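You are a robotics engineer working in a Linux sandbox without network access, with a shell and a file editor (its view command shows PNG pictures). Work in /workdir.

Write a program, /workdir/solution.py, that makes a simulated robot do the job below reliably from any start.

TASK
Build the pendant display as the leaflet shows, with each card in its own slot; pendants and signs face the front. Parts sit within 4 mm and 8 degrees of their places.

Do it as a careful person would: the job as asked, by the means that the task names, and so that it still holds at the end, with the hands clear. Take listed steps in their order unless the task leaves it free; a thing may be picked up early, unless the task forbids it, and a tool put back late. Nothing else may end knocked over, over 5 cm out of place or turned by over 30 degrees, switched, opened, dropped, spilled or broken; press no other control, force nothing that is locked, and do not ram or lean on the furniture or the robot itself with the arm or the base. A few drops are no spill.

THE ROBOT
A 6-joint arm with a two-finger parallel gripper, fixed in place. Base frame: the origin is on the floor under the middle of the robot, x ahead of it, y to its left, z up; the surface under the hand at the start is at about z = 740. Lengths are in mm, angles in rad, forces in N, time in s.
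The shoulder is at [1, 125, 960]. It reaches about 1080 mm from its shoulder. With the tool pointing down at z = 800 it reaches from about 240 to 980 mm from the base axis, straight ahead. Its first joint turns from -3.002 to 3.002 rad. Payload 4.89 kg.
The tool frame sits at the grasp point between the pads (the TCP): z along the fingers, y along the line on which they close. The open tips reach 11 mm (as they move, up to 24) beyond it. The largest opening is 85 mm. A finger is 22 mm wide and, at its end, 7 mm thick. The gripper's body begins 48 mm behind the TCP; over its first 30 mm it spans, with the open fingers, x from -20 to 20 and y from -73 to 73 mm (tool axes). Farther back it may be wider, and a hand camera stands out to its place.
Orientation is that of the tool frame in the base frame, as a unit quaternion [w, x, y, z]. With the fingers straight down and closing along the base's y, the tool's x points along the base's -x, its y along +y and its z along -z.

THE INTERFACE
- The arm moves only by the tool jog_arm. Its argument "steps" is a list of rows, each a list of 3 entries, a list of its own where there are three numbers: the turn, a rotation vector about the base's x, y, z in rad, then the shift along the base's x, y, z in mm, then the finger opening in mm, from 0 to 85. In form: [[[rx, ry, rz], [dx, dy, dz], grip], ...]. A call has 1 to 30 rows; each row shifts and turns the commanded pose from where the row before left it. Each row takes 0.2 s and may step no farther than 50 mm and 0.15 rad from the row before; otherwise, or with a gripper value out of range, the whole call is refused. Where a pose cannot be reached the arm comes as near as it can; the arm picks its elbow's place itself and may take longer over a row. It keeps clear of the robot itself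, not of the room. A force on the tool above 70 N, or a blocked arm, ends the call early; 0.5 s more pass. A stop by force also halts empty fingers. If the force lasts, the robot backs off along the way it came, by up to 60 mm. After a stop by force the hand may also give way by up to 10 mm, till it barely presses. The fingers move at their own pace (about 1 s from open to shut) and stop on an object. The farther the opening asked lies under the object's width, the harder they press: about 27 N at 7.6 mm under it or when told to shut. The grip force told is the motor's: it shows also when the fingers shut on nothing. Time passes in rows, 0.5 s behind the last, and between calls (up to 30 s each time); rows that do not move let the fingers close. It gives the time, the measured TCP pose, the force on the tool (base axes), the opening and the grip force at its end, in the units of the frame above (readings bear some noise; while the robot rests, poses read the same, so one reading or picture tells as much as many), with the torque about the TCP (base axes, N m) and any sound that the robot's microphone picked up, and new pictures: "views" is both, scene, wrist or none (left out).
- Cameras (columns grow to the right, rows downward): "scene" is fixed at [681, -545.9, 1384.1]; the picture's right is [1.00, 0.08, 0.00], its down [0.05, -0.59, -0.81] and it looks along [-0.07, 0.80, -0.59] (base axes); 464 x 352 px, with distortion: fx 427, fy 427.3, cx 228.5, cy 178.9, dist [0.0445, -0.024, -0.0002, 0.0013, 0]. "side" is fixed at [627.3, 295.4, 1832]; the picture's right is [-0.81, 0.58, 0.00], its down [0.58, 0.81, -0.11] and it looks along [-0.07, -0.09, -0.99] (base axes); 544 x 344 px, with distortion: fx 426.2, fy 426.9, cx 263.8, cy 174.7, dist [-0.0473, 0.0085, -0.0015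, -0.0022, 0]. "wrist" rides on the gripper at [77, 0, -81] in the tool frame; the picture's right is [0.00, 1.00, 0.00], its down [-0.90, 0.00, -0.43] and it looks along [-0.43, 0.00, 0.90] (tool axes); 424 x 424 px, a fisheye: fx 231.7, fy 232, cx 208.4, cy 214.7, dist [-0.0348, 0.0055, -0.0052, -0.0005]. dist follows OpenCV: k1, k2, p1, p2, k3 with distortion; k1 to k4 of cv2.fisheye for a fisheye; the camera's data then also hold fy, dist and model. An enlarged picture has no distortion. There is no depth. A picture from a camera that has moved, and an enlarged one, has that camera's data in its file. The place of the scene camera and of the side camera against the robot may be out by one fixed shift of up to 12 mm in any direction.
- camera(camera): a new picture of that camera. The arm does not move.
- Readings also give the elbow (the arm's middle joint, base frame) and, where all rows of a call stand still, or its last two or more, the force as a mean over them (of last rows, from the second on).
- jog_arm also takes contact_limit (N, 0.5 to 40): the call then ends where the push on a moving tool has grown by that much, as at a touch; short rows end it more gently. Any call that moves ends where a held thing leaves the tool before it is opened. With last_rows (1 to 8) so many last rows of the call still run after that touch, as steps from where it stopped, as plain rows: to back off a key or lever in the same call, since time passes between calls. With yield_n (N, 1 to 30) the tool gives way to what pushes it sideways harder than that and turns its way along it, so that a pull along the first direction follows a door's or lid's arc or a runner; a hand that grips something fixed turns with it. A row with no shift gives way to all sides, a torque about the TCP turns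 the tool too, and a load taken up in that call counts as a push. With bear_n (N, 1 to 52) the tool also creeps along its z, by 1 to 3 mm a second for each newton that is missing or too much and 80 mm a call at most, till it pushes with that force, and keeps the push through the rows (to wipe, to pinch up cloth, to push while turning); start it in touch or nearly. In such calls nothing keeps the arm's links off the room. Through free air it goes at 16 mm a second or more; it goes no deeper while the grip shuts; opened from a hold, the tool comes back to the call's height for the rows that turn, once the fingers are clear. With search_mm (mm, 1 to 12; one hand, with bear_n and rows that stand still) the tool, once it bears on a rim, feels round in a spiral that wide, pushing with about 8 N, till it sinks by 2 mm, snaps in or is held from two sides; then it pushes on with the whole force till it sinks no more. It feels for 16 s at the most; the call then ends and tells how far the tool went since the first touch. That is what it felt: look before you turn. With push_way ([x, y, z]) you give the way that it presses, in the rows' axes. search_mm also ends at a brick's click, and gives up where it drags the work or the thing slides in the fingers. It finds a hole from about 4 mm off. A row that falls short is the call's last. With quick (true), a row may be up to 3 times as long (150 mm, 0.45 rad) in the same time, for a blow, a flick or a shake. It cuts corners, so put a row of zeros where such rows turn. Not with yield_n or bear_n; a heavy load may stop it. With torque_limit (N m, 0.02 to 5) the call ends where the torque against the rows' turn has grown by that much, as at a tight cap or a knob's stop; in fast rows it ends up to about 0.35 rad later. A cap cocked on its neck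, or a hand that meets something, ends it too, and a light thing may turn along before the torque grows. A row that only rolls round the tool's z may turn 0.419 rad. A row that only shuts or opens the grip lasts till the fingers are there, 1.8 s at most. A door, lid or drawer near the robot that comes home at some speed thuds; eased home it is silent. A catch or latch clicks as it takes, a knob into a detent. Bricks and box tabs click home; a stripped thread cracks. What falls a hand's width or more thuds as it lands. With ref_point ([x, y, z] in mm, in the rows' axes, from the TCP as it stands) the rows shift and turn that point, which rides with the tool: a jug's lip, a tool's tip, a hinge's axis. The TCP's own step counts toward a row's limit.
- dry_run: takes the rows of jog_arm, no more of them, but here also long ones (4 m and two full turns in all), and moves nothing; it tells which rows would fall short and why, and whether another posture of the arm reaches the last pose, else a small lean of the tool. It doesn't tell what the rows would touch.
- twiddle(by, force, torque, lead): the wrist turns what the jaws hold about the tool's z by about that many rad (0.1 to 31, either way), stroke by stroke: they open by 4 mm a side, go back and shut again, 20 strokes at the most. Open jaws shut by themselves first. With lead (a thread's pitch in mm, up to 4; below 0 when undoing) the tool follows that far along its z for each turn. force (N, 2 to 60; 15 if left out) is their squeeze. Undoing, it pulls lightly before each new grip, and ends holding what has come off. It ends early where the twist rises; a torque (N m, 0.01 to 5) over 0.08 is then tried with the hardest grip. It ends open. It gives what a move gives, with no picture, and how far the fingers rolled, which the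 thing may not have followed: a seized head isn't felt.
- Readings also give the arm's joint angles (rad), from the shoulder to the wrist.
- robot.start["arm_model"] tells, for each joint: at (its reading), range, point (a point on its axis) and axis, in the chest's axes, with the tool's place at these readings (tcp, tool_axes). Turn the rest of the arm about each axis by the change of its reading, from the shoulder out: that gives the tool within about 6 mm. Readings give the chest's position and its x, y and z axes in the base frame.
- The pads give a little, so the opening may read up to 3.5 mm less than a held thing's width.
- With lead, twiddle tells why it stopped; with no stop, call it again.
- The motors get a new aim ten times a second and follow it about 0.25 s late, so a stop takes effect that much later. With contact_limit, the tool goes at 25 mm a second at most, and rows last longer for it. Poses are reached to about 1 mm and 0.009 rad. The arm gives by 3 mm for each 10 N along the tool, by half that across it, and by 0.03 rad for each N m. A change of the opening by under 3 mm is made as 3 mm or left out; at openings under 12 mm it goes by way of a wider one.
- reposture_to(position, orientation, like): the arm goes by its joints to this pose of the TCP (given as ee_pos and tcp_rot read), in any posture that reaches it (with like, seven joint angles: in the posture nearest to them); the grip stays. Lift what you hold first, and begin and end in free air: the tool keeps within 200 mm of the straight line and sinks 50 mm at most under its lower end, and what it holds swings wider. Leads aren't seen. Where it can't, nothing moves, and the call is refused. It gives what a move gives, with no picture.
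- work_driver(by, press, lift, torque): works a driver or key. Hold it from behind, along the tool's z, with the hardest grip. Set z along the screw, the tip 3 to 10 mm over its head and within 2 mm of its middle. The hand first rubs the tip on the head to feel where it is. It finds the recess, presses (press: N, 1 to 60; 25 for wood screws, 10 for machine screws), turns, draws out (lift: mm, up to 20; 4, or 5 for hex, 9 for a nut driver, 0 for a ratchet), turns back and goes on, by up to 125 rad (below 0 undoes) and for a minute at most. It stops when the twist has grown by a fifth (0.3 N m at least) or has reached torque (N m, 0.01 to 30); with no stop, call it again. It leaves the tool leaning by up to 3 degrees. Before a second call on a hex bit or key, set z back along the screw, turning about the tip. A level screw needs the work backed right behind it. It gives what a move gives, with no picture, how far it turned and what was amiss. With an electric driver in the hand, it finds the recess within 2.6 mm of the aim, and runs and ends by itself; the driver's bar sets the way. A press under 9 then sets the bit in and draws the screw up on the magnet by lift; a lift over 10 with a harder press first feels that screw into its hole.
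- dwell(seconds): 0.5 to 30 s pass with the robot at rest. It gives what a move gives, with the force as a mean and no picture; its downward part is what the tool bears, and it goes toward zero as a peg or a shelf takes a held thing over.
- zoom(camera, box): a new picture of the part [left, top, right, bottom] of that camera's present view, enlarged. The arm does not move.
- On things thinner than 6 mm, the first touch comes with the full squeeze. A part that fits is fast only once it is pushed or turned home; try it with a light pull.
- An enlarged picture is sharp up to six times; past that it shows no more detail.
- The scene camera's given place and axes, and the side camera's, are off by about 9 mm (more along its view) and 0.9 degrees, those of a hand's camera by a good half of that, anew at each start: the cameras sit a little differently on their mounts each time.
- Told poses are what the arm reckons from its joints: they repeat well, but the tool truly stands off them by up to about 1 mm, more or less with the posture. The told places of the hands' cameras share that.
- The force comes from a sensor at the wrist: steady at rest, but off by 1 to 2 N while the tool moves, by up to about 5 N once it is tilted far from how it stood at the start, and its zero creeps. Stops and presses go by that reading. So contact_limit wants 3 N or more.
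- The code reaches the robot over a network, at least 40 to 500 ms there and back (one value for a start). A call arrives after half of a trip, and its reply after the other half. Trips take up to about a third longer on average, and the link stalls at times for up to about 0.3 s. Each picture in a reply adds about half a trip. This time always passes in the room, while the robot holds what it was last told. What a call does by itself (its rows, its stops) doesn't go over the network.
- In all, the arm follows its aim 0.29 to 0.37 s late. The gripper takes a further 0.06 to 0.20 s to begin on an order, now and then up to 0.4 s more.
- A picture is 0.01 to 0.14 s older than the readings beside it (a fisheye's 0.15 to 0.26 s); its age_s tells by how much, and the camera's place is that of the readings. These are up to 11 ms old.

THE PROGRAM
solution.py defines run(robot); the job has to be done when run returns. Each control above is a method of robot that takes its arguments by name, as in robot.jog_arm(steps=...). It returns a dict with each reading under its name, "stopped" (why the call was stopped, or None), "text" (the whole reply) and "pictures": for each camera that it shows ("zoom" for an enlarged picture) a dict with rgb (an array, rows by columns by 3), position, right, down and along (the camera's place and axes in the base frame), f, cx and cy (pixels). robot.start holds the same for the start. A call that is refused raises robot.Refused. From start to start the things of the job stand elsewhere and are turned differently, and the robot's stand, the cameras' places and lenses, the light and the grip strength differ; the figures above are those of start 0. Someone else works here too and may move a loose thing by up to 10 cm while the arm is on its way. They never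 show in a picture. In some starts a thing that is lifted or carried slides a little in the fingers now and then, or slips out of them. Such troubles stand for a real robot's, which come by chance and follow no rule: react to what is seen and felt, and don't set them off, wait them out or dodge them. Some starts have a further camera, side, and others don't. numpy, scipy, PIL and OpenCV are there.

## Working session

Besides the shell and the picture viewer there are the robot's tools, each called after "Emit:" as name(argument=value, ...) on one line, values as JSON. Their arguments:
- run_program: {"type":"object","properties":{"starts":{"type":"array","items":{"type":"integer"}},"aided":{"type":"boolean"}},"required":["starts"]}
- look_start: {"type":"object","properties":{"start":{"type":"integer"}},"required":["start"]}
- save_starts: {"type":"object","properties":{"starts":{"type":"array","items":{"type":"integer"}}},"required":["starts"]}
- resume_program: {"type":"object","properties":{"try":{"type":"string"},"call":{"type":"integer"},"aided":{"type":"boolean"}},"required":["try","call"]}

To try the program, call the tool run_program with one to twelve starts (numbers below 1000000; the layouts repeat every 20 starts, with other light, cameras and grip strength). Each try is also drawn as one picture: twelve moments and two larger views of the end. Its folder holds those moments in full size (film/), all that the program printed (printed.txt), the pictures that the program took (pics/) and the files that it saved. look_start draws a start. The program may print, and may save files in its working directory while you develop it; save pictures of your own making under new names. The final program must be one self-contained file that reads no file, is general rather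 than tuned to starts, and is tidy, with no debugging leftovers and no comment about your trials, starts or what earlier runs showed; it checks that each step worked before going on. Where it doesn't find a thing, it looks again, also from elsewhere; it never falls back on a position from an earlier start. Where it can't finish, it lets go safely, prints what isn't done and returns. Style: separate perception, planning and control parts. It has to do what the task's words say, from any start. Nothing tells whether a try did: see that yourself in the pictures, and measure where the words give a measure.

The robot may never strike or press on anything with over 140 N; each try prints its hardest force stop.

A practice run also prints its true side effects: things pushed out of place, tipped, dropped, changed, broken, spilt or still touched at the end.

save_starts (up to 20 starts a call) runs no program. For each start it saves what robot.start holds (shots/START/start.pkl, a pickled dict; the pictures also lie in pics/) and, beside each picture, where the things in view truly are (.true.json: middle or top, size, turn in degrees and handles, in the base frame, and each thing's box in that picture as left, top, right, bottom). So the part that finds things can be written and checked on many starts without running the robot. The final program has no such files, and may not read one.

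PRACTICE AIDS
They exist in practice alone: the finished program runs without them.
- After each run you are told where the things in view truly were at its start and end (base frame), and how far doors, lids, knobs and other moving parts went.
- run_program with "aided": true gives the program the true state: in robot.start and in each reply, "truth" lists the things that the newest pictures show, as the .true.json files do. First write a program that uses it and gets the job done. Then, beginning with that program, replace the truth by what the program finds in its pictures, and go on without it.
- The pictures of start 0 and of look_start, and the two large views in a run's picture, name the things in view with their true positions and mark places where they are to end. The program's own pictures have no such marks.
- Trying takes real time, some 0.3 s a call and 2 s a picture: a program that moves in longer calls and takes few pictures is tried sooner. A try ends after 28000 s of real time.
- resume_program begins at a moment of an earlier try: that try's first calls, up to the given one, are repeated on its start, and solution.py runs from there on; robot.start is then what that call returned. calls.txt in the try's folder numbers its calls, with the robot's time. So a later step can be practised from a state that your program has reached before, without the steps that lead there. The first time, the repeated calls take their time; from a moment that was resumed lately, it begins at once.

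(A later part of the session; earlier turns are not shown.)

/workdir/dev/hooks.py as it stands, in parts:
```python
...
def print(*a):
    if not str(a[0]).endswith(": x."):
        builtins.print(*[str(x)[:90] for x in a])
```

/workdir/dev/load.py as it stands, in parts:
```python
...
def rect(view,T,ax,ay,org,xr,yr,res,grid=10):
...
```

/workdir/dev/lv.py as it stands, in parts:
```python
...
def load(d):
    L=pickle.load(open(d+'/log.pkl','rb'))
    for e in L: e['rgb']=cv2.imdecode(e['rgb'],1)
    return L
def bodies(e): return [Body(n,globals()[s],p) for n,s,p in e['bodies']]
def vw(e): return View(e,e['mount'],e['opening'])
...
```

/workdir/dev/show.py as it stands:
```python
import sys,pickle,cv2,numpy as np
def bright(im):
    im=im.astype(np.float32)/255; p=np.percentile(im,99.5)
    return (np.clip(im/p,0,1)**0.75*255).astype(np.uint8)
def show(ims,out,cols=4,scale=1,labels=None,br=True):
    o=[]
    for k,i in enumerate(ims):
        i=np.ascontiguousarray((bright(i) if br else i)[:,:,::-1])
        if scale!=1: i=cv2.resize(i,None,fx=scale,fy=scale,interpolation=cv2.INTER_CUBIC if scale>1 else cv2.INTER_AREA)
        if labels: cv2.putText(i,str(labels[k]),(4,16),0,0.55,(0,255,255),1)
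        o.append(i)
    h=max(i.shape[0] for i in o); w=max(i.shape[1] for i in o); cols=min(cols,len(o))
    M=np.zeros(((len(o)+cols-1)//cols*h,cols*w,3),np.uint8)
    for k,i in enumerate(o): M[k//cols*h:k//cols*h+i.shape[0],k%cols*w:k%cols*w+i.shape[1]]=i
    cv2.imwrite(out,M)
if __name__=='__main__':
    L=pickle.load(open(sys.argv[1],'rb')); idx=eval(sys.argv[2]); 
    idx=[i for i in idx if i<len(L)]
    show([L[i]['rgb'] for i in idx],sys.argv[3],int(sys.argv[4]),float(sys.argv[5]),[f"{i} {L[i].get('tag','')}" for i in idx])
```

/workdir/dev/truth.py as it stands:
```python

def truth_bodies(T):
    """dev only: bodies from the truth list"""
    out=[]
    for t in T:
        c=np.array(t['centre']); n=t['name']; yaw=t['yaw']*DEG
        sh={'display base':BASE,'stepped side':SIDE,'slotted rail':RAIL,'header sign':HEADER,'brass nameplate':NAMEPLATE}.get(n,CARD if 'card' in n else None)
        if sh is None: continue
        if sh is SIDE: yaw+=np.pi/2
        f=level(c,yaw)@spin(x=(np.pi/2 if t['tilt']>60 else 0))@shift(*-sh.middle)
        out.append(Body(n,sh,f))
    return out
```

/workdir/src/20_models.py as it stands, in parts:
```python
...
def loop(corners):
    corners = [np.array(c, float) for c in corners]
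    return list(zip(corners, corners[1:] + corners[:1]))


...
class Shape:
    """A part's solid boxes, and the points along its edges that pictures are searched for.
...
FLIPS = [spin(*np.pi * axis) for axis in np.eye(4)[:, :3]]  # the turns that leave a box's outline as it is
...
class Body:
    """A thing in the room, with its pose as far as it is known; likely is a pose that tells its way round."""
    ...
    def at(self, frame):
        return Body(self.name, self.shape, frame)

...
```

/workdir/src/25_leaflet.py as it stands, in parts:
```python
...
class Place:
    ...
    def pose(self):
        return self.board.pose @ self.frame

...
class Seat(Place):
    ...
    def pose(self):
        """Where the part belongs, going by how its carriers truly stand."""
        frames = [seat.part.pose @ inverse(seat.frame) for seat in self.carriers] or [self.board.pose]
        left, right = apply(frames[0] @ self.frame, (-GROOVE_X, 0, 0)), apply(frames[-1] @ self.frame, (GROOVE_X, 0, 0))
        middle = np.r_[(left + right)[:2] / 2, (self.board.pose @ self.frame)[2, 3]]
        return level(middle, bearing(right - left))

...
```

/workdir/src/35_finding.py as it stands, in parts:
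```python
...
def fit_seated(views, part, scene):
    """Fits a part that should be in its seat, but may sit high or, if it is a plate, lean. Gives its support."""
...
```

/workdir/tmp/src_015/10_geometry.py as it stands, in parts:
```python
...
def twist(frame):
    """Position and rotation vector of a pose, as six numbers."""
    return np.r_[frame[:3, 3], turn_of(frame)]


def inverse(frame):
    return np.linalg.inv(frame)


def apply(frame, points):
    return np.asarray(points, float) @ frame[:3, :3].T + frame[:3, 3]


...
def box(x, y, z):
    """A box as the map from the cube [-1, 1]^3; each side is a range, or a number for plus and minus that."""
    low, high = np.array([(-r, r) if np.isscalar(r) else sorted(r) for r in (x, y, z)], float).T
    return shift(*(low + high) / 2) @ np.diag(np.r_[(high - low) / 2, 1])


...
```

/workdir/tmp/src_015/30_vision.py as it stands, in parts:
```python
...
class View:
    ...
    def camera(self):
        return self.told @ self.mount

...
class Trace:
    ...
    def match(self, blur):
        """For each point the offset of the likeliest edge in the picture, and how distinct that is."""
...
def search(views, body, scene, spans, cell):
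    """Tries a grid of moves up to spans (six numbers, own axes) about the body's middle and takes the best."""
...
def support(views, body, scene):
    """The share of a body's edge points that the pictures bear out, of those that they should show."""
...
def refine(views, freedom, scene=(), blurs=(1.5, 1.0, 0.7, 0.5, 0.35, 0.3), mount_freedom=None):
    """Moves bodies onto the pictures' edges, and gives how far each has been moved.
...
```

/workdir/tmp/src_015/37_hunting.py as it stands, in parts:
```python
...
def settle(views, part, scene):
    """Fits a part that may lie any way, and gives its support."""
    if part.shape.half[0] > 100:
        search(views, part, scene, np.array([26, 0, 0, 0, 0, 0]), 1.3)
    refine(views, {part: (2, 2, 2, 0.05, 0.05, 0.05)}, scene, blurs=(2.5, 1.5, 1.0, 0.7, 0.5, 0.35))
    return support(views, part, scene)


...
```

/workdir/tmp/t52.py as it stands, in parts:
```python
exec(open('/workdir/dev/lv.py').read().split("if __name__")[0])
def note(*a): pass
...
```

```bash
cd /workdir; cat src/60_job.py; cat dev/hooks.py dev/inject.py dev/cards.py dev/build.sh dev/sm2.py dev/lv.py
```

```text
# ======================================================================
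# Control: picking a part up and setting it down
# ======================================================================

ENTRY = 9.0         # how far over the rim of its place a part is lined up
PROBES = [(0, 0), (0, -4.5), (0, 0), (-1.5, 0), (1.5, 0), (0, 1.3), (0, -1.3), (-3, 0), (3, 0), (-1.5, 1.3), (1.5, -1.3),
          (1.5, 1.3), (-1.5, -1.3), (-4.5, 0), (4.5, 0), (-6, 0), (6, 0)]


class Handler:
    """Carries out moves, by sight and by touch."""

    def __init__(self, pilot, surveyor):
        self.pilot, self.surveyor = pilot, surveyor

    def carry_out(self, move):
        """Takes the part to its place. If it won't go there, it is put back where it was."""
        pilot = self.pilot
        origin = self.pick(move)
        taken = pilot.grasp
        for last_try in (False, True):
            try:
                self.align(move, taken)
                self.lower(move.place)
                return self.release(move.grip.width, move.grip.standoff)
            except Slip:
                raise
            except Trouble as trouble:
                note("TROUBLE", trouble)  # dev
                pilot.feel_to(shift(z=40) @ pilot.aim, 4.0, 15)
                if last_try:
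                    pilot.travel_over(shift(z=30) @ origin)
                    raise
                self.surveyor.look_round(move.place.pose[:3, 3], ((-60, 15), (60, 15)))

    def pick(self, move):
        """Grips a part and lifts it. Gives the tool's pose at the grip."""
        pilot, part, grip = self.pilot, move.part, move.grip
        part.pose, wider = move.start, hand_boxes(grip.width + 2 * SPARE)
        roomy = grip.width < 5 and clearance(part.pose @ grip.tool @ wider, pilot.world.obstacles([part])) > 5
        pilot.grip = grip.width + SPARE * (1 + roomy)
        hover = part.pose @ grip.tool @ shift(z=-grip.standoff)
        pilot.travel_over(hover)
        if pilot.aim[2, 3] > hover[2, 3] + 5 and pilot.feel_to(hover, 20.0, 8):
            raise Trouble(f"the hand met something on its way to the {part.name}")
        for reach in (6, 0):
            before = part.pose  # dev
            if not self.surveyor.fit_loose(part, reach):
                raise Trouble(f"the {part.name} is not where it was")
            note("pick", part.name, twist(inverse(before) @ part.pose))  # dev
            if pilot.feel_to(shift(z=3 * grip.by_edges) @ plumb(part) @ grip.tool, 4.0, 6):
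                raise Trouble(f"the fingers met something at the {part.name}")
        if grip.by_edges:
            self.touch_down(grip)
        pilot.set_grip(0)
        note("grip", pilot.reading["opening"], pilot.force)  # dev
        if not pilot.holds(grip.width):
            raise Trouble(f"the {part.name} is not between the fingers")
        origin, off = pilot.aim, twist(inverse(plumb(part) @ grip.tool) @ pilot.tool) * (1, 0, 1, 0, 1, 0)
        pilot.held, pilot.held_width, pilot.grasp = part, grip.width, grip.tool @ pose(off[:3], off[3:])
        if pilot.feel_to(shift(z=22) @ pilot.tool, 2.0, 15):
            raise Trouble(f"the {part.name} does not come free")
        return origin

    def touch_down(self, grip):
        """Feels for what a thin part lies on, and backs off as far as the fingertips advance when they shut."""
        pilot = self.pilot
        advance = fingertip(grip.width) - fingertip(grip.width + SPARE)
        if pilot.feel_to(shift(z=-advance - 7) @ pilot.aim, 0.8, 3):
            note("touch", pilot.tool[2, 3], pilot.aim[2, 3], pilot.force)  # dev
            pilot.follow([pilot.aim @ shift(z=-0.8 * advance)])

    def align(self, move, taken):
        """Brings the held part over its place, seeing both in the same pictures."""
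        pilot, part, place = self.pilot, move.part, move.place

        def entry(height=ENTRY):
            return shift(*place.way * (place.depth + height)) @ place.handover

        pilot.travel_over(entry(ENTRY + 12) @ pilot.grasp)
        for attempt in range(4):
            part.pose = pilot.tool @ inverse(pilot.grasp)
            goal = part.at(place.handover).corners
            feet = goal[:, 2] < goal[:, 2].min() + 6
            views = pilot.look(np.r_[part.corners, goal[feet].mean(0) + CORNERS * (40, 40, 10)])
            if not self.surveyor.fit_board(views, place.board, 0 if attempt else 5) and not attempt:
                raise Trouble(f"the {place.board.name} is not where it was")
            self.surveyor.fit_held(views, taken, move.grip.regular)
            miss = np.abs((part.corners - part.at(entry()).corners)[feet, :2]).max()
            note("miss", round(miss, 2), twist(inverse(entry()) @ part.pose))  # dev
            if attempt and miss < (0.9 if place.depth else 3):
                break
            if attempt:
                pilot.aim = stepped(pilot.aim, 0.6 * step_between(pilot.aim, pilot.tool))
            if pilot.feel_to(entry() @ pilot.grasp, 4.0, 6):
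                raise Trouble(f"the {part.name} met something over its place")

    def lower(self, place):
        """Lowers the part till it stops. Where it lands on a slot's rim, it is lifted and tried a little aside."""
        pilot, part, way = self.pilot, self.pilot.held, place.way
        goal, start, slide = part.at(place.handover), pilot.aim, 0.0
        across = goal.pose[:3, 1]
        for x, y in PROBES if place.depth else PROBES[:1]:
            above = shift(*np.cross(across, way) * x + across * y) @ start
            pilot.follow(line(pilot.aim, shift(*way * ((start - pilot.aim)[:3, 3] @ way)) @ pilot.aim, 8) + [above])
            for limit in (6, 18):
                touched = pilot.feel_to(shift(*-way * (ENTRY + place.depth + 5)) @ above, 1.4, limit)
                part.pose = pilot.tool @ inverse(pilot.grasp)
                height = (part.middle - goal.middle) @ way
                note("down", (x, y), bool(touched), twist(inverse(goal.pose) @ part.pose), round(height, 1), pilot.force)  # dev
                if part.shape in PLATES or not 1.8 < height < place.depth - 2:
                    break
            if height < slide + (place.leeway if place.depth else 8):
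                part.pose = part.likely = place.pose
                return
            slide = max(slide, height - place.depth)
        raise Trouble(f"the {part.name} does not go into its place")

    def release(self, width, standoff):
        """Opens the fingers and draws them off the part."""
        pilot = self.pilot
        pilot.held, pilot.held_width = None, 0.0
        pilot.set_grip(min(width + SPARE, 85.0))
        pilot.follow(line(pilot.aim, pilot.aim @ shift(z=-standoff), 8))

    def back_off(self):
        """After a trouble: sets a held part down on what is under it, lets go and draws the hand back."""
        pilot, part = self.pilot, self.pilot.held
        if part:
            pilot.held_width, width = 0.0, pilot.held_width
            if pilot.holds(width):
                height = part.at(pilot.tool @ inverse(pilot.grasp)).corners[:, 2].min() - pilot.world.table
                pilot.feel_to(shift(z=-height - 3) @ pilot.aim, 3.0, 5)
            part.pose = part.likely = pilot.tool @ inverse(pilot.grasp)
        self.release(max(pilot.opening, pilot.grip - SPARE), HOVER + 15)

    def drag(self, drag):
        """Presses the shut fingertips on a part and draws it along."""
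        pilot, part = self.pilot, drag.part
        pilot.grip = 0.0
        pilot.travel_over(shift(z=HOVER) @ drag.tool)
        if pilot.feel_to(shift(z=8) @ drag.tool, 4.0, 6) or not pilot.feel_to(shift(z=-8) @ drag.tool, 0.8, 3):
            raise Trouble(f"the {part.name} is not under the fingertips")
        pilot.follow([shift(z=-1.2) @ pilot.tool])
        note("drag", pilot.force, twist(inverse(drag.tool) @ pilot.tool))  # dev
        start = pilot.tool
        pilot.feel_to(shift(*drag.way) @ pilot.aim, 3.0, 15)
        note("dragged", pilot.force, twist(inverse(drag.tool) @ pilot.tool))  # dev
        part.pose = shift(*(pilot.tool - start)[:3, 3]) @ part.pose
        pilot.follow(line(pilot.aim, shift(z=HOVER) @ pilot.aim, 8))


# ======================================================================
# The job
# ======================================================================

class Builder:
    """Fills the seats in the leaflet's order. One that can't be filled for now is tried again after the next."""

    STEPS, DRAGS = 30, 3    # for one seat, at most

    def __init__(self, robot):
        self.world = World()
        self.pilot = Pilot(robot, self.world)
        self.surveyor = Surveyor(self.pilot, self.world, robot.start["pictures"]["scene"])
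        self.handler = Handler(self.pilot, self.surveyor)
        self.steps, self.grudges = collections.Counter(), collections.defaultdict(collections.Counter)

    def build(self):
        """Builds the display, looks it over, and puts right what has been disturbed on the way."""
        seats = self.world.seats
        self.surveyor.survey()
        for _ in range(3):
            while any(self.fill(seat) for seat in seats if seat.ready and self.steps[seat] < self.STEPS):
                pass
            plates = [seat for seat in seats if seat.part and seat.part.shape in PLATES]
            for _, row in itertools.groupby(plates, lambda seat: seat.carriers):
                self.surveyor.inspect(list(row))
            if all(seat.part for seat in seats):
                return

    def fill(self, seat):
        """Works on a seat for as long as there is a step to take. Tells whether the display has changed."""
        world, built = self.world, self.world.built
        try:
            if all(part.name != seat.kind for part in world.loose):
                self.steps[seat] += 6
                self.surveyor.find_again(next(p for p in world.parts if p.name == seat.kind and p.pose is None))
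            while not seat.part and self.steps[seat] < self.STEPS:
                self.steps[seat] += 1
                for rail in [part for part in world.loose if part.shape is RAIL and self.steps[seat] % 5 == 0]:
                    self.surveyor.seek(rail)
                self.attempt(self.next_step(seat), seat)
        except Trouble as trouble:
            print(f"The {seat.name} has to wait: {trouble}.")
            note("FAILED", seat.name, trouble)  # dev
        return world.built != built

    def next_step(self, seat):
        """A move or drag that helps to fill the seat. What lies where the display is built goes first."""
        world, chain, grudges = self.world, self.pilot.chain, self.grudges[seat]
        intruders = [part for part in world.loose if world.in_the_way(part)]
        fitting = [part for part in intruders or world.loose if part.name == seat.kind]
        if not seat.ready:
            fitting, intruders = [], [part for part in fitting if world.board_under(part) is world.base]
        if not fitting + intruders:
            raise Trouble("it can't be found" if seat.ready else "what carries it is not in place")
        part = (fitting + intruders)[0]
        step = (plan_move(chain, world, fitting, seat, grudges) or plan_move(chain, world, intruders, None, grudges)
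                or grudges["drags"] < self.DRAGS and plan_drag(chain, world, part, grudges)
                or plan_clearing(chain, world, part, grudges))
        if not step:
            raise Trouble(f"there is no room to grip the {part.name}")
        return step

    def attempt(self, step, seat):
        """Carries out a move or a drag, and sees where the part has got to."""
        part, hints, grudges = step.part, [step.part.pose], self.grudges[seat]
        if isinstance(step, Move): note("MOVE", seat.name, part.name, round(step.cost, 1), type(step.place).__name__, twist(step.place.frame), twist(step.grip.tool), step.grip.width, round(np.linalg.norm(twist(step.place.short)[3:]), 2))  # dev
        else: note("DRAG", part.name, step.cost, twist(step.tool), step.way)  # dev
        self.world.unseat(part)
        try:
            if isinstance(step, Drag):
                self.handler.drag(step)
            else:
                hints.append(step.place.pose)
                grudges[step.place.frame.tobytes()] += 2 * (step.place is not seat)
                self.handler.carry_out(step)
                seat.part = part if step.place is seat else None
        except Trouble as trouble:
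            print(f"{seat.name}: {trouble}.")
            note("TROUBLE", trouble)  # dev
            self.handler.back_off()
            if isinstance(trouble, Slip):
                return self.surveyor.find_again(part, hints)
            if isinstance(step, Move):
                grudges[step.grip] += 3
            self.surveyor.look_round(part.middle, ((-60, 15), (60, 15)))
        if seat.part:
            self.surveyor.inspect([seat])
        else:
            self.surveyor.seek(part, hints)

    def finish(self):
        """Leaves the hand empty and above everything."""
        pilot = self.pilot
        if pilot.held:
            self.handler.back_off()
        rise = max(self.world.table + 260 - pilot.aim[2, 3], 0)
        pilot.follow(line(pilot.aim, shift(z=rise) @ pilot.aim, 20))


def run(robot):
    builder = Builder(robot)
    for stage in (builder.build, builder.finish):
        try:
            stage()
        except (Trouble, robot.Refused) as trouble:
            print(f"Stopped: {trouble}.")
    missing = [seat.name for seat in builder.world.seats if not seat.part]
    print("Not in place: " + ", ".join(missing) + "." if missing else "The display is built.")


# ---------------------------------------------------------------- dev hooks
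import pickle, traceback
np.set_printoptions(precision=3, suppress=True, linewidth=200)
NOTES, LOG, CALLS = [], [], [0]
ORDER = lambda seats: seats


def note(*a):
    NOTES.append("[%d|%d] " % (CALLS[0], len(LOG) - 1) + " ".join(str(x) for x in a).replace("np.float64", "").replace("np.float32", ""))


_run, _Builder = run, Builder


class Spy:
    def __init__(self, robot):
        self.robot, self.start, self.Refused, self.builder, self.last = robot, robot.start, robot.Refused, None, {}

    def __getattr__(self, name):
        def call(**k):
            r = getattr(self.robot, name)(**k)
            CALLS[0] += 1
            for p in r["pictures"].values():
                b = self.builder
                bodies = [(x.name, [n for n, s in globals().items() if s is x.shape][0], x.pose.copy()) for x in b.world.bodies()]
                LOG.append(dict(p, rgb=cv2.imencode(".png", p["rgb"])[1], call=CALLS[0], mount=b.pilot.mount, opening=b.pilot.opening,
                                bodies=bodies, held=b.pilot.held.name if b.pilot.held else None, grasp=b.pilot.grasp, truth=r.get("truth")))
            return r
        return call


def run(robot):
    spy = Spy(robot)
    global Builder

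    class Builder(_Builder):
        def __init__(self, robot):
            super().__init__(robot)
            spy.builder = self
    try:
        _run(spy)
    except BaseException as e:
        note("CRASH", traceback.format_exc()[-900:])
        print("CRASH", repr(e))
    open("notes.txt", "w").write("\n".join(NOTES) + "\n")
    pickle.dump(LOG, open("log.pkl", "wb"))


import builtins
def print(*a):
    if not str(a[0]).endswith(": x."):
        builtins.print(*[str(x)[:90] for x in a])


# ---------------------------------------------------------------- dev: injected slips
CHANCE = {"side": 0.5, "rail": 0.4, "header": 1.0, "nameplate": 1.0, "card": 0.15}
LATE = 0.2
_fly = Pilot.fly
_rng = []
_seen = set()


def fly(self, route):
    if not _rng:
        _rng.append(np.random.default_rng(int(self.wide.rgb.sum())))
    rng, part = _rng[0], self.held
    if part and id(part) not in _seen:
        _seen.add(id(part))
        if rng.random() < CHANCE.get(part.name.split()[-1], 0):
            n = max(int(rng.uniform(0.6, 1.0) * len(route)), 1) if rng.random() < LATE else min(int(rng.integers(4, 16)), len(route))
            rows, last, wide = [], self.aim, min(self.held_width + 25.0, 85)
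            for i, f in enumerate(route[:n]):
                st = step_between(last, f); last = f
                rows.append([st[3:].tolist(), st[:3].tolist(), 0.0 if i < n - 2 else wide])
            rows += [[[0, 0, 0], [0, 0, 0], wide]] * 2
            for i in range(0, len(rows), 30):
                self.reading = self.robot.jog_arm(steps=rows[i:i + 30])
            self.aim = self.tool
            self.reading = self.robot.jog_arm(steps=[[[0, 0, 0], [0, 0, 0], wide]] * 2)
            note("DROP", part.name, list(twist(self.tool @ inverse(self.grasp)).round(3)), n, len(route))
            raise Slip("x")
    _fly(self, route)


Pilot.fly = fly

CHANCE.update(side=0, rail=0, card=1.0, header=1, nameplate=1)
#!/bin/bash
# usage: build.sh [extra dev files...]
cd /workdir; cat src/*.py "$@" > solution.py; python3 -m py_compile solution.py && wc -l solution.py
import sys,re
for d in sys.argv[1:]:
    print('==',d); line=''
    for l in open(d+'/notes.txt'):
        m=re.match(r'\[(\d+)\|(\d+)\] (\S+) ?(.*)',l)
        if not m:
            if l.strip(): line+=l[:200]
            continue
        k,r=m[3],m[4]; f=[float(x) for x in re.findall(r'-?\d+\.\d*',r)]
        if k=='DROP': line+='\n%s|%s DROP %s %s'%(m[1],m[2],r.split(' [')[0],[round(x) for x in f[:3]])
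        elif k=='hunt': line+=' H%.2f%s'%(f[0],str([round(x) for x in f[1:4]]).replace(' ',''))
        elif k=='examine': line+=' E%.2f'%max(f[:-6])
        elif k=='MOVE' and (line.count('\n') or 'Place' in r) and ('Place' in r or f[0]>3): line+=' M(%s%s %.0f w%.0f)'%('P' if 'Place' in r else 'S','t'*(f[-1]>.3),f[0],float(r.split()[-2]))
        elif k=='SEATED': line+=' ok' if f[0]>=0.45 else ' BAD%.2f'%f[0]
        elif k=='TROUBLE' and r!='x': line+='\n  %s|%s T:%s'%(m[1],m[2],r[:50])
        elif k in('FAILED','CRASH','DRAG','drag','dragged'): line+='\n  %s|%s %s %s'%(m[1],m[2],k,re.sub(' +',' ',r)[:110])
        elif k=='down' and not r.startswith('(0, 0)'): line+=' p'
    print(line)
# usage: lv.py rundir "indices" cols scale [o]  (o: overlay the bodies as logged with the NEXT picture, p: as logged with this one)
exec(open('/workdir/dev/load.py').read())
def load(d):
    L=pickle.load(open(d+'/log.pkl','rb'))
    for e in L: e['rgb']=cv2.imdecode(e['rgb'],1)
    return L
def bodies(e): return [Body(n,globals()[s],p) for n,s,p in e['bodies']]
def vw(e): return View(e,e['mount'],e['opening'])
if __name__=='__main__' and len(sys.argv)>4:
    L=load(sys.argv[1]); idx=[i for i in eval(sys.argv[2]) if i<len(L)]; k=float(sys.argv[4]); ims=[]
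    for i in idx:
        if len(sys.argv)>5:
            j=i
            if sys.argv[5]=='o':
                while j<len(L)-1 and L[j]['call']-L[i]['call']==j-i: j+=1
            ims.append(overlay(vw(L[i]),bodies(L[j]),k=k))
        else: ims.append(cv2.resize(bright(L[i]['rgb']),None,fx=k,fy=k,interpolation=cv2.INTER_CUBIC if k>1 else cv2.INTER_AREA))
    show([np.ascontiguousarray(i[::-1,::-1]) for i in ims],'/workdir/tmp/a.png',int(sys.argv[3]),1,idx,br=False)
```

```bash
cd /workdir; cat dev/load.py | head -40; grep -n "orient\|examine\|SEATED" runs/016_start5/notes.txt | head -60
```

```text
import glob,pickle,sys
sys.path.insert(0,'/workdir/dev')
for _f in sorted(glob.glob('/workdir/src/*.py')): exec(compile(open(_f).read(),_f,'exec'))
from show import show, bright
np.set_printoptions(precision=3,suppress=True,linewidth=170)
def overlay(view,bodies,scene=(),k=2,match=True):
    im=cv2.resize(bright(view.rgb),None,fx=k,fy=k,interpolation=cv2.INTER_CUBIC)
    for b in bodies:
        t=Trace(view,b,list(scene)+list(bodies))
        if not len(t.points): continue
        t.linearise(); t.match(0.3)
        for p,o,s,sp in zip(t.pixels,t.offsets,t.strength,t.spread):
            ok=abs(o)<sp and s>0.3
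            cv2.circle(im,tuple(int(round(((c+0.5)*k-0.5)*16)) for c in p),18,(0,255,0) if ok else (255,0,255),-1,cv2.LINE_AA,4)
    return im
def rect(view,T,ax,ay,org,xr,yr,res,grid=10):
    xs=np.arange(xr[0],xr[1],res); ys=np.arange(yr[1],yr[0],-res)
    P=np.array(org)+xs[None,:,None]*np.array(ax)+ys[:,None,None]*np.array(ay)
    uv=view.project(apply(T,P)).astype(np.float32)
    im=cv2.remap(bright(view.rgb),uv[...,0],uv[...,1],cv2.INTER_CUBIC)
    if grid:
        for x in range(int(np.ceil(xr[0]/grid))*grid,int(xr[1]),grid):
            c=min(int(round((x-xr[0])/res)),len(xs)-1); im[::4,c]=(0,0,255); cv2.putText(im,str(x),(c+2,10),0,0.35,(0,0,255),1)
        for y in range(int(np.ceil(yr[0]/grid))*grid,int(yr[1]),grid):
            c=min(int(round((yr[1]-y)/res)),len(ys)-1); im[c,::4]=(0,0,255); cv2.putText(im,str(y),(2,c-2),0,0.35,(0,0,255),1)
    return im
exec(open('/workdir/dev/truth.py').read())
import time,json
def truth(k):
    T=[]
    for f in glob.glob('/workdir/shots/%s/pics/*.true.json'%(int(k)%20)):
        j=json.load(open(f)); j=j if isinstance(j,list) else j.get('things',j)
        T+=[t for t in j if t['centre'] not in [u['centre'] for u in T]]
    return truth_bodies(T)
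38:[50|18] SEATED left side 0.78 [-2.55   0.762  4.473  0.009  0.047  0.003]
39:[55|20] examine side [(0.31)] [-1.324  1.246  4.12   0.026  0.007  0.053]
43:[74|30] examine side [(0.72)] [-0.138  0.559 -0.032  0.005 -0.002  0.007]
61:[95|36] SEATED left side 0.78 [-0.303  0.136  0.018 -0.001  0.007  0.001]
79:[119|45] SEATED right side 0.76 [ 0.029 -0.02  -0.278  0.005  0.006  0.002]
94:[142|53] SEATED bottom rail 0.89 [ 0.087  0.128 -0.022  0.002  0.002 -0.001]
109:[165|61] SEATED middle rail 0.86 [ 0.375  0.156 -0.032  0.003  0.002 -0.   ]
124:[188|69] SEATED top rail 0.85 [-0.1    0.1    0.09   0.002  0.001 -0.001]
136:[218|81] examine black ring card [(0.83)] [-0.08  -0.423 -0.303 -0.014 -0.008 -0.005]
137:[218|81] orient 0.0 -0.026 [ 0.   0.6 -0.8]
138:[218|81] orient 0.124 0.009 [-0.  -0.6 -0.8]
139:[218|81] orient 0.0 0.026 [-0.   0.6  0.8]
140:[218|81] orient -0.04 -0.009 [ 0.  -0.6  0.8]
154:[255|91] examine black ring card [(0.88)] [-0.66   1.902  0.109  0.004  0.024  0.044]
155:[255|91] orient 0.0 0.01 [-0.   0.6  0.8]
156:[255|91] orient -0.03 -0.03 [ 0.  -0.6  0.8]
157:[255|91] orient 0.0 -0.01 [ 0.   0.6 -0.8]
158:[255|91] orient 0.162 0.03 [-0.  -0.6 -0.8]
171:[278|97] examine black ring card [(0.85)] [-1.27  -2.306 -2.54  -0.009 -0.001 -0.004]
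172:[278|97] orient 0.0 0.01 [0. 1. 0.]
173:[278|97] orient -0.075 -0.03 [-0. -1.  0.]
174:[278|97] orient 0.0 -0.01 [-0.  1. -0.]
175:[278|97] orient -0.107 0.03 [ 0. -1. -0.]
179:[294|102] examine black ring card [(0.13)] [-5.42   1.186  8.354  0.037  0.028 -0.059]
183:[312|112] examine black ring card [(0.84)] [-0.506 -0.678  0.285 -0.008 -0.002 -0.023]
184:[312|112] orient 0.0 -0.03 [-0.  1. -0.]
185:[312|112] orient -0.101 0.01 [ 0. -1. -0.]
186:[312|112] orient 0.0 0.03 [0. 1. 0.]
187:[312|112] orient -0.071 -0.01 [-0. -1.  0.]
200:[336|118] examine black ring card [(0.91)] [ 0.81   0.887  1.424 -0.001 -0.002  0.013]
201:[336|118] orient -0.099 0.01 [ 0. -1. -0.]
202:[336|118] orient 0.0 -0.03 [-0.  1. -0.]
203:[336|118] orient -0.092 -0.01 [-0. -1.  0.]
204:[336|118] orient 0.0 0.03 [0. 1. 0.]
219:[361|124] examine black ring card [(0.82)] [-1.005  1.112  2.476  0.138  0.001  0.004]
220:[361|124] orient -0.028 0.01 [-0.  -0.1 -1. ]
221:[361|124] orient 0.191 -0.03 [ 0.   0.1 -1. ]
222:[361|124] orient 0.019 -0.01 [ 0.  -0.1  1. ]
223:[361|124] orient 0.218 0.03 [-0.   0.1  1. ]
244:[384|129] SEATED black ring card 0.77 [ 1.821 -0.671  0.089 -0.098  0.     0.001]
256:[413|141] examine black diamond card [(0.7)] [-0.044  1.348  1.64   0.027 -0.002 -0.01 ]
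257:[413|141] orient 0.473 -0.025 [ 0.  -0.9 -0.5]
258:[413|141] orient 0.0 0.015 [-0.   0.9 -0.5]
259:[413|141] orient 0.43 0.025 [-0.  -0.9  0.5]
260:[413|141] orient 0.0 -0.015 [0.  0.9 0.5]
264:[427|146] examine black diamond card [(0.63)] [-0.413  0.413  0.373 -0.129  0.009  0.005]
265:[427|146] orient 0.0 0.01 [ 0.   0.9 -0.3]
266:[427|146] orient 0.575 -0.03 [-0.  -0.9 -0.3]
267:[427|146] orient 0.0 -0.01 [-0.   0.9  0.3]
268:[427|146] orient 0.43 0.03 [ 0.  -0.9  0.3]
281:[462|156] examine black diamond card [(0.65)] [ 0.263 -8.08   0.693 -0.139 -0.007 -0.001]
282:[462|156] orient 0.0 0.01 [0.  0.9 0.5]
283:[462|156] orient 0.43 -0.03 [-0.  -0.9  0.5]
284:[462|156] orient 0.0 -0.01 [-0.   0.9 -0.5]
285:[462|156] orient 0.457 0.03 [ 0.  -0.9 -0.5]
298:[486|162] examine black diamond card [(0.91)] [ 1.495  0.381  1.784 -0.007 -0.003 -0.005]
299:[486|162] orient 0.0 0.01 [0. 1. 0.]
300:[486|162] orient 0.86 -0.03 [-0. -1.  0.]
301:[486|162] orient 0.0 -0.01 [-0.  1. -0.]
302:[486|162] orient 0.481 0.03 [ 0. -1. -0.]
```

```bash
cd /workdir; cat > tmp/t53.py <<'EOF'
exec(open('/workdir/dev/lv.py').read().split("if __name__")[0])
import re
d=sys.argv[1]; L=load(d)
ims=[]
# pictures taken at inspections of single cards
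for l in open(d+'/notes.txt'):
    m=re.match(r'\[(\d+)\|(\d+)\] SEATED (.* card) ([\d.]+) \[(.*)\]',l)
    if not m: continue
    i=int(m[2]); e=L[i]; v=vw(e)
    j=min(i+1,len(L)-1)
    b=[x for x in bodies(L[j]) if x.name==m[3]]
    if not b: continue
    b=b[0]
    g=b.at(b.pose); fit_seated([v],g,[x for x in bodies(L[j]) if x.name!=m[3]]) if 0 else None
    im=rect(v,g.pose,(1,0,0),(0,0,1),(0,-1,0),(-26,26),(-2,66),0.4,0)
    cv2.putText(im,'%d'%i,(2,165),0,0.4,(255,0,0),1)
    ims.append(im)
show(ims,'/workdir/tmp/a.png',12,1,None,br=False)
EOF
cat dev/show.py; python3 tmp/t53.py runs/016_start5
```

```text
import sys,pickle,cv2,numpy as np
def bright(im):
    im=im.astype(np.float32)/255; p=np.percentile(im,99.5)
    return (np.clip(im/p,0,1)**0.75*255).astype(np.uint8)
def show(ims,out,cols=4,scale=1,labels=None,br=True):
    o=[]
    for k,i in enumerate(ims):
        i=np.ascontiguousarray((bright(i) if br else i)[:,:,::-1])
        if scale!=1: i=cv2.resize(i,None,fx=scale,fy=scale,interpolation=cv2.INTER_CUBIC if scale>1 else cv2.INTER_AREA)
        if labels: cv2.putText(i,str(labels[k]),(4,16),0,0.55,(0,255,255),1)
        o.append(i)
    h=max(i.shape[0] for i in o); w=max(i.shape[1] for i in o); cols=min(cols,len(o))
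    M=np.zeros(((len(o)+cols-1)//cols*h,cols*w,3),np.uint8)
    for k,i in enumerate(o): M[k//cols*h:k//cols*h+i.shape[0],k%cols*w:k%cols*w+i.shape[1]]=i
    cv2.imwrite(out,M)
if __name__=='__main__':
    L=pickle.load(open(sys.argv[1],'rb')); idx=eval(sys.argv[2]); 
    idx=[i for i in idx if i<len(L)]
    show([L[i]['rgb'] for i in idx],sys.argv[3],int(sys.argv[4]),float(sys.argv[5]),[f"{i} {L[i].get('tag','')}" for i in idx])
```

View /workdir/tmp/a.png

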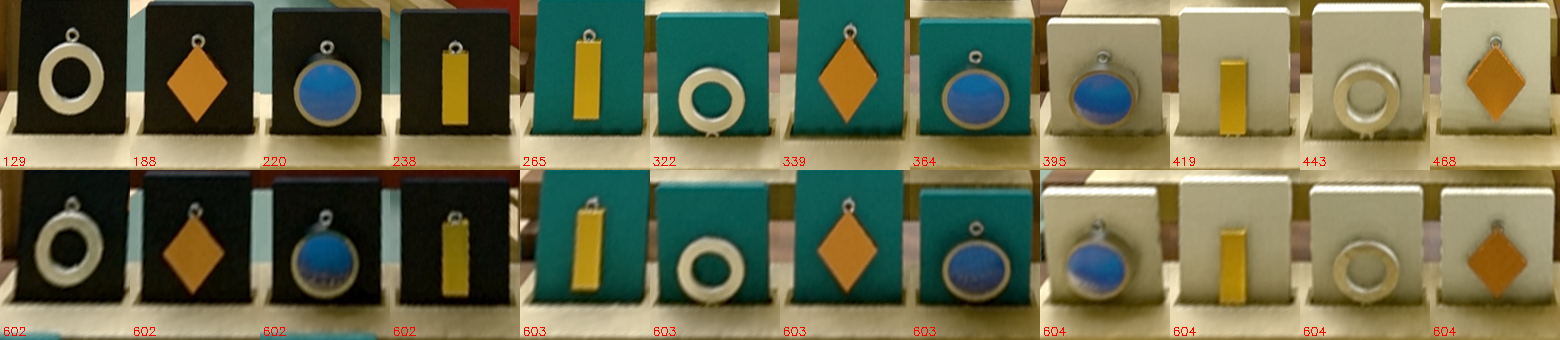

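```bash
cd /workdir; cat > tmp/t54.py <<'EOF'
exec(open('/workdir/dev/lv.py').read().split("if __name__")[0])
import re
def note(*a): pass
d=sys.argv[1]; L=load(d)
ims=[]
for i,name in eval(sys.argv[2]):
    e=L[i]; v=vw(e); B=bodies(L[i+1])
    b=[x for x in B if x.name==name][0]; others=[x for x in B if x is not b]
    g=b.at(b.pose); f=fit_seated([v],g,others)
    print(name,f,twist(inverse(b.pose)@g.pose), apply(inverse(g.pose),v.camera[:3,3]))
    ims.append(rect(v,g.pose,(1,0,0),(0,0,1),(0,float(sys.argv[3]),0),(-24,24),(8,66),0.15,5))
show(ims,'/workdir/tmp/a.png',4,1,None,br=False)
EOF
python3 tmp/t54.py runs/016_start5 "[(129,'black ring card'),(188,'black diamond card'),(220,'black round card'),(238,'black bar card'),(265,'teal bar card'),(339,'teal diamond card'),(364,'teal round card'),(468,'white diamond card')]" -3
```

```text
black ring card 0.7687084 [ 1.821 -0.671  0.089 -0.098  0.     0.001] [  50.264 -169.241  188.781]
black diamond card 0.8175161 [ 0.914 -0.23   0.011 -0.04   0.    -0.   ] [  51.678 -157.715  198.343]
black round card 0.8239426 [0.549 0.053 0.022 0.01  0.    0.   ] [ -11.059 -156.72   206.65 ]
black bar card 0.8864582 [-0.189  0.158 -0.056  0.018  0.001  0.001] [ -11.256 -155.692  206.669]
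teal bar card 0.89541864 [ 0.66  -0.662  0.169 -0.09   0.     0.002] [  51.702 -168.102  189.629]
teal diamond card 0.8659382 [ 0.885 -0.567  0.126 -0.091  0.001 -0.001] [  39.529 -132.815  223.463]
teal round card 0.90459 [-0.297  0.714 -0.019  0.092  0.     0.   ] [ -10.677 -138.74   218.25 ]
white diamond card 0.81730837 [ 0.066 -0.164  0.077 -0.027  0.001  0.001] [ -10.729 -164.17   200.174]
```

View /workdir/tmp/a.png

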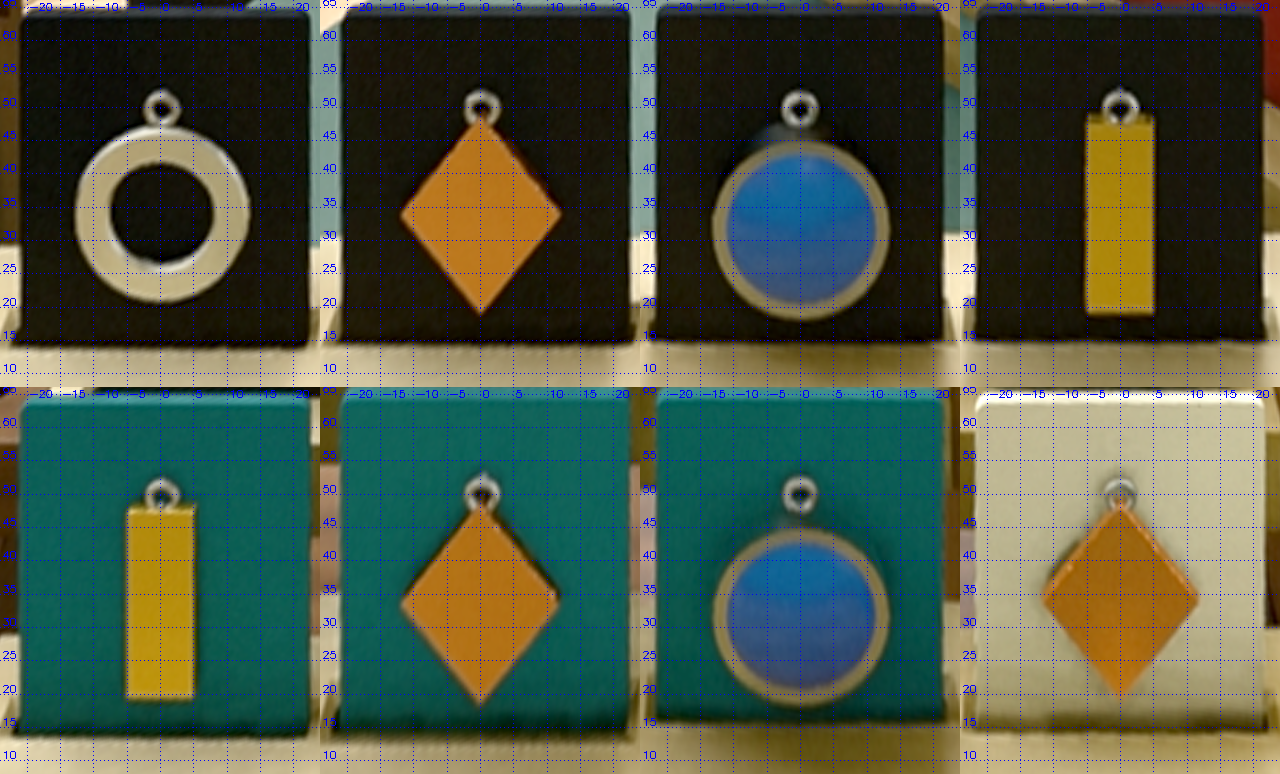

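```bash
cd /workdir; cat > tmp/t55.py <<'EOF'
exec(open('/workdir/dev/lv.py').read().split("if __name__")[0])
import re
def note(*a): pass
def circle(r,z,n=16): return [(r*np.cos(a),z+r*np.sin(a)) for a in np.arange(n)*2*np.pi/n]
OUT={'ring':[circle(13,33.5),circle(8,33.5)],'round':[circle(13,33.5),circle(11,33.5)],'diamond':[[(0,48.5),(12,33.5),(0,18.5),(-12,33.5)]],'bar':[[(-5,48),(5,48),(5,19),(-5,19)]],'bail':[circle(2.6,49.7,8)]}
SH={k:Shape([box(1,0.1,(30,32))],[e for o in v for e in loop([(x,-3,z) for x,z in o])],2) for k,v in OUT.items()}
res=collections.defaultdict(list)
for d in sys.argv[1:]:
  L=load(d)
  for l in open(d+'/notes.txt'):
    m=re.match(r'\[(\d+)\|(\d+)\] examine (.* card) \[\(([\d.]+)\)\]',l)
    if not m or float(m[4])<0.8: continue
    i=int(m[2]); V=[vw(L[i-1]),vw(L[i])]; B=bodies(L[i+1])
    b=[x for x in B if x.name==m[3]]
    if not b: continue
    b=b[0]; others=[x for x in B if x is not b]
    if abs(b.pose[2,1])<0.9: continue
    kind=m[3].split()[1]; best=[]
    for f in map(b.turned,FLIPS):
        if f[2,1]>0: continue
        g=b.at(f); settle(V,g,others)
        p=Body('p',SH[kind],g.pose); search(V,p,others,np.array([0,2,2,0,0,0]),0.7)
        refine(V,{p:(0.5,2,2,1e-4,1e-4,1e-4)},others)
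        q=Body('p',SH['bail'],g.pose); refine(V,{q:(0.5,2,2,1e-4,1e-4,1e-4)},others)
        best.append((support(V,p,others),twist(inverse(g.pose)@p.pose)[:3],support(V,q,others),twist(inverse(g.pose)@q.pose)[:3]))
    best.sort(key=lambda t:-t[0]-t[2])
    if best[0][0]>0.5: print(d[-7:],i,m[3],np.round(best[0][0],2),best[0][1].round(1),np.round(best[0][2],2),best[0][3].round(1),'| other',np.round(best[1][0],2),best[1][1].round(1),np.round(best[1][2],2))
EOF
python3 tmp/t55.py runs/016_start5 runs/016_start2 runs/016_start15
```

```text
_start5 166 black diamond card 0.89 [-0.1 -0.  -0.9] 0.73 [ 0.   0.2 -1.4] | other 0.91 [ 0.1 -0.  -4.1] 0.18
_start5 176 black diamond card 0.85 [-0.1  0.1 -0.9] 0.69 [ 0.   0.3 -1.4] | other 0.87 [ 0.1  0.1 -4.1] 0.19
_start5 407 white bar card 0.79 [-0.   1.1 -0.6] 0.58 [ 0.   1.1 -0.7] | other 0.79 [ 0.   1.1 -4.4] 0.14
_start5 455 white diamond card 0.86 [ 0.2  0.7 -1. ] 0.62 [-0.1  1.7 -0.7] | other 0.86 [-0.2  0.7 -4. ] 0.14
start15 150 black ring card 0.97 [-0.1  0.4 -0.2] 0.72 [-0.1  0.6 -0.5] | other 0.62 [-0.8 -3.  -2.3] 0.06
start15 328 teal bar card 0.85 [-0.1  0.6 -0.1] 0.73 [ 0.   0.4 -1.2] | other 0.85 [ 0.   0.6 -4.9] 0.11
start15 444 teal round card 0.91 [-0.  -1.2 -0.6] 0.73 [-0.   0.7 -1. ] | other 0.91 [ 0.  -1.1 -4.4] 0.19
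```

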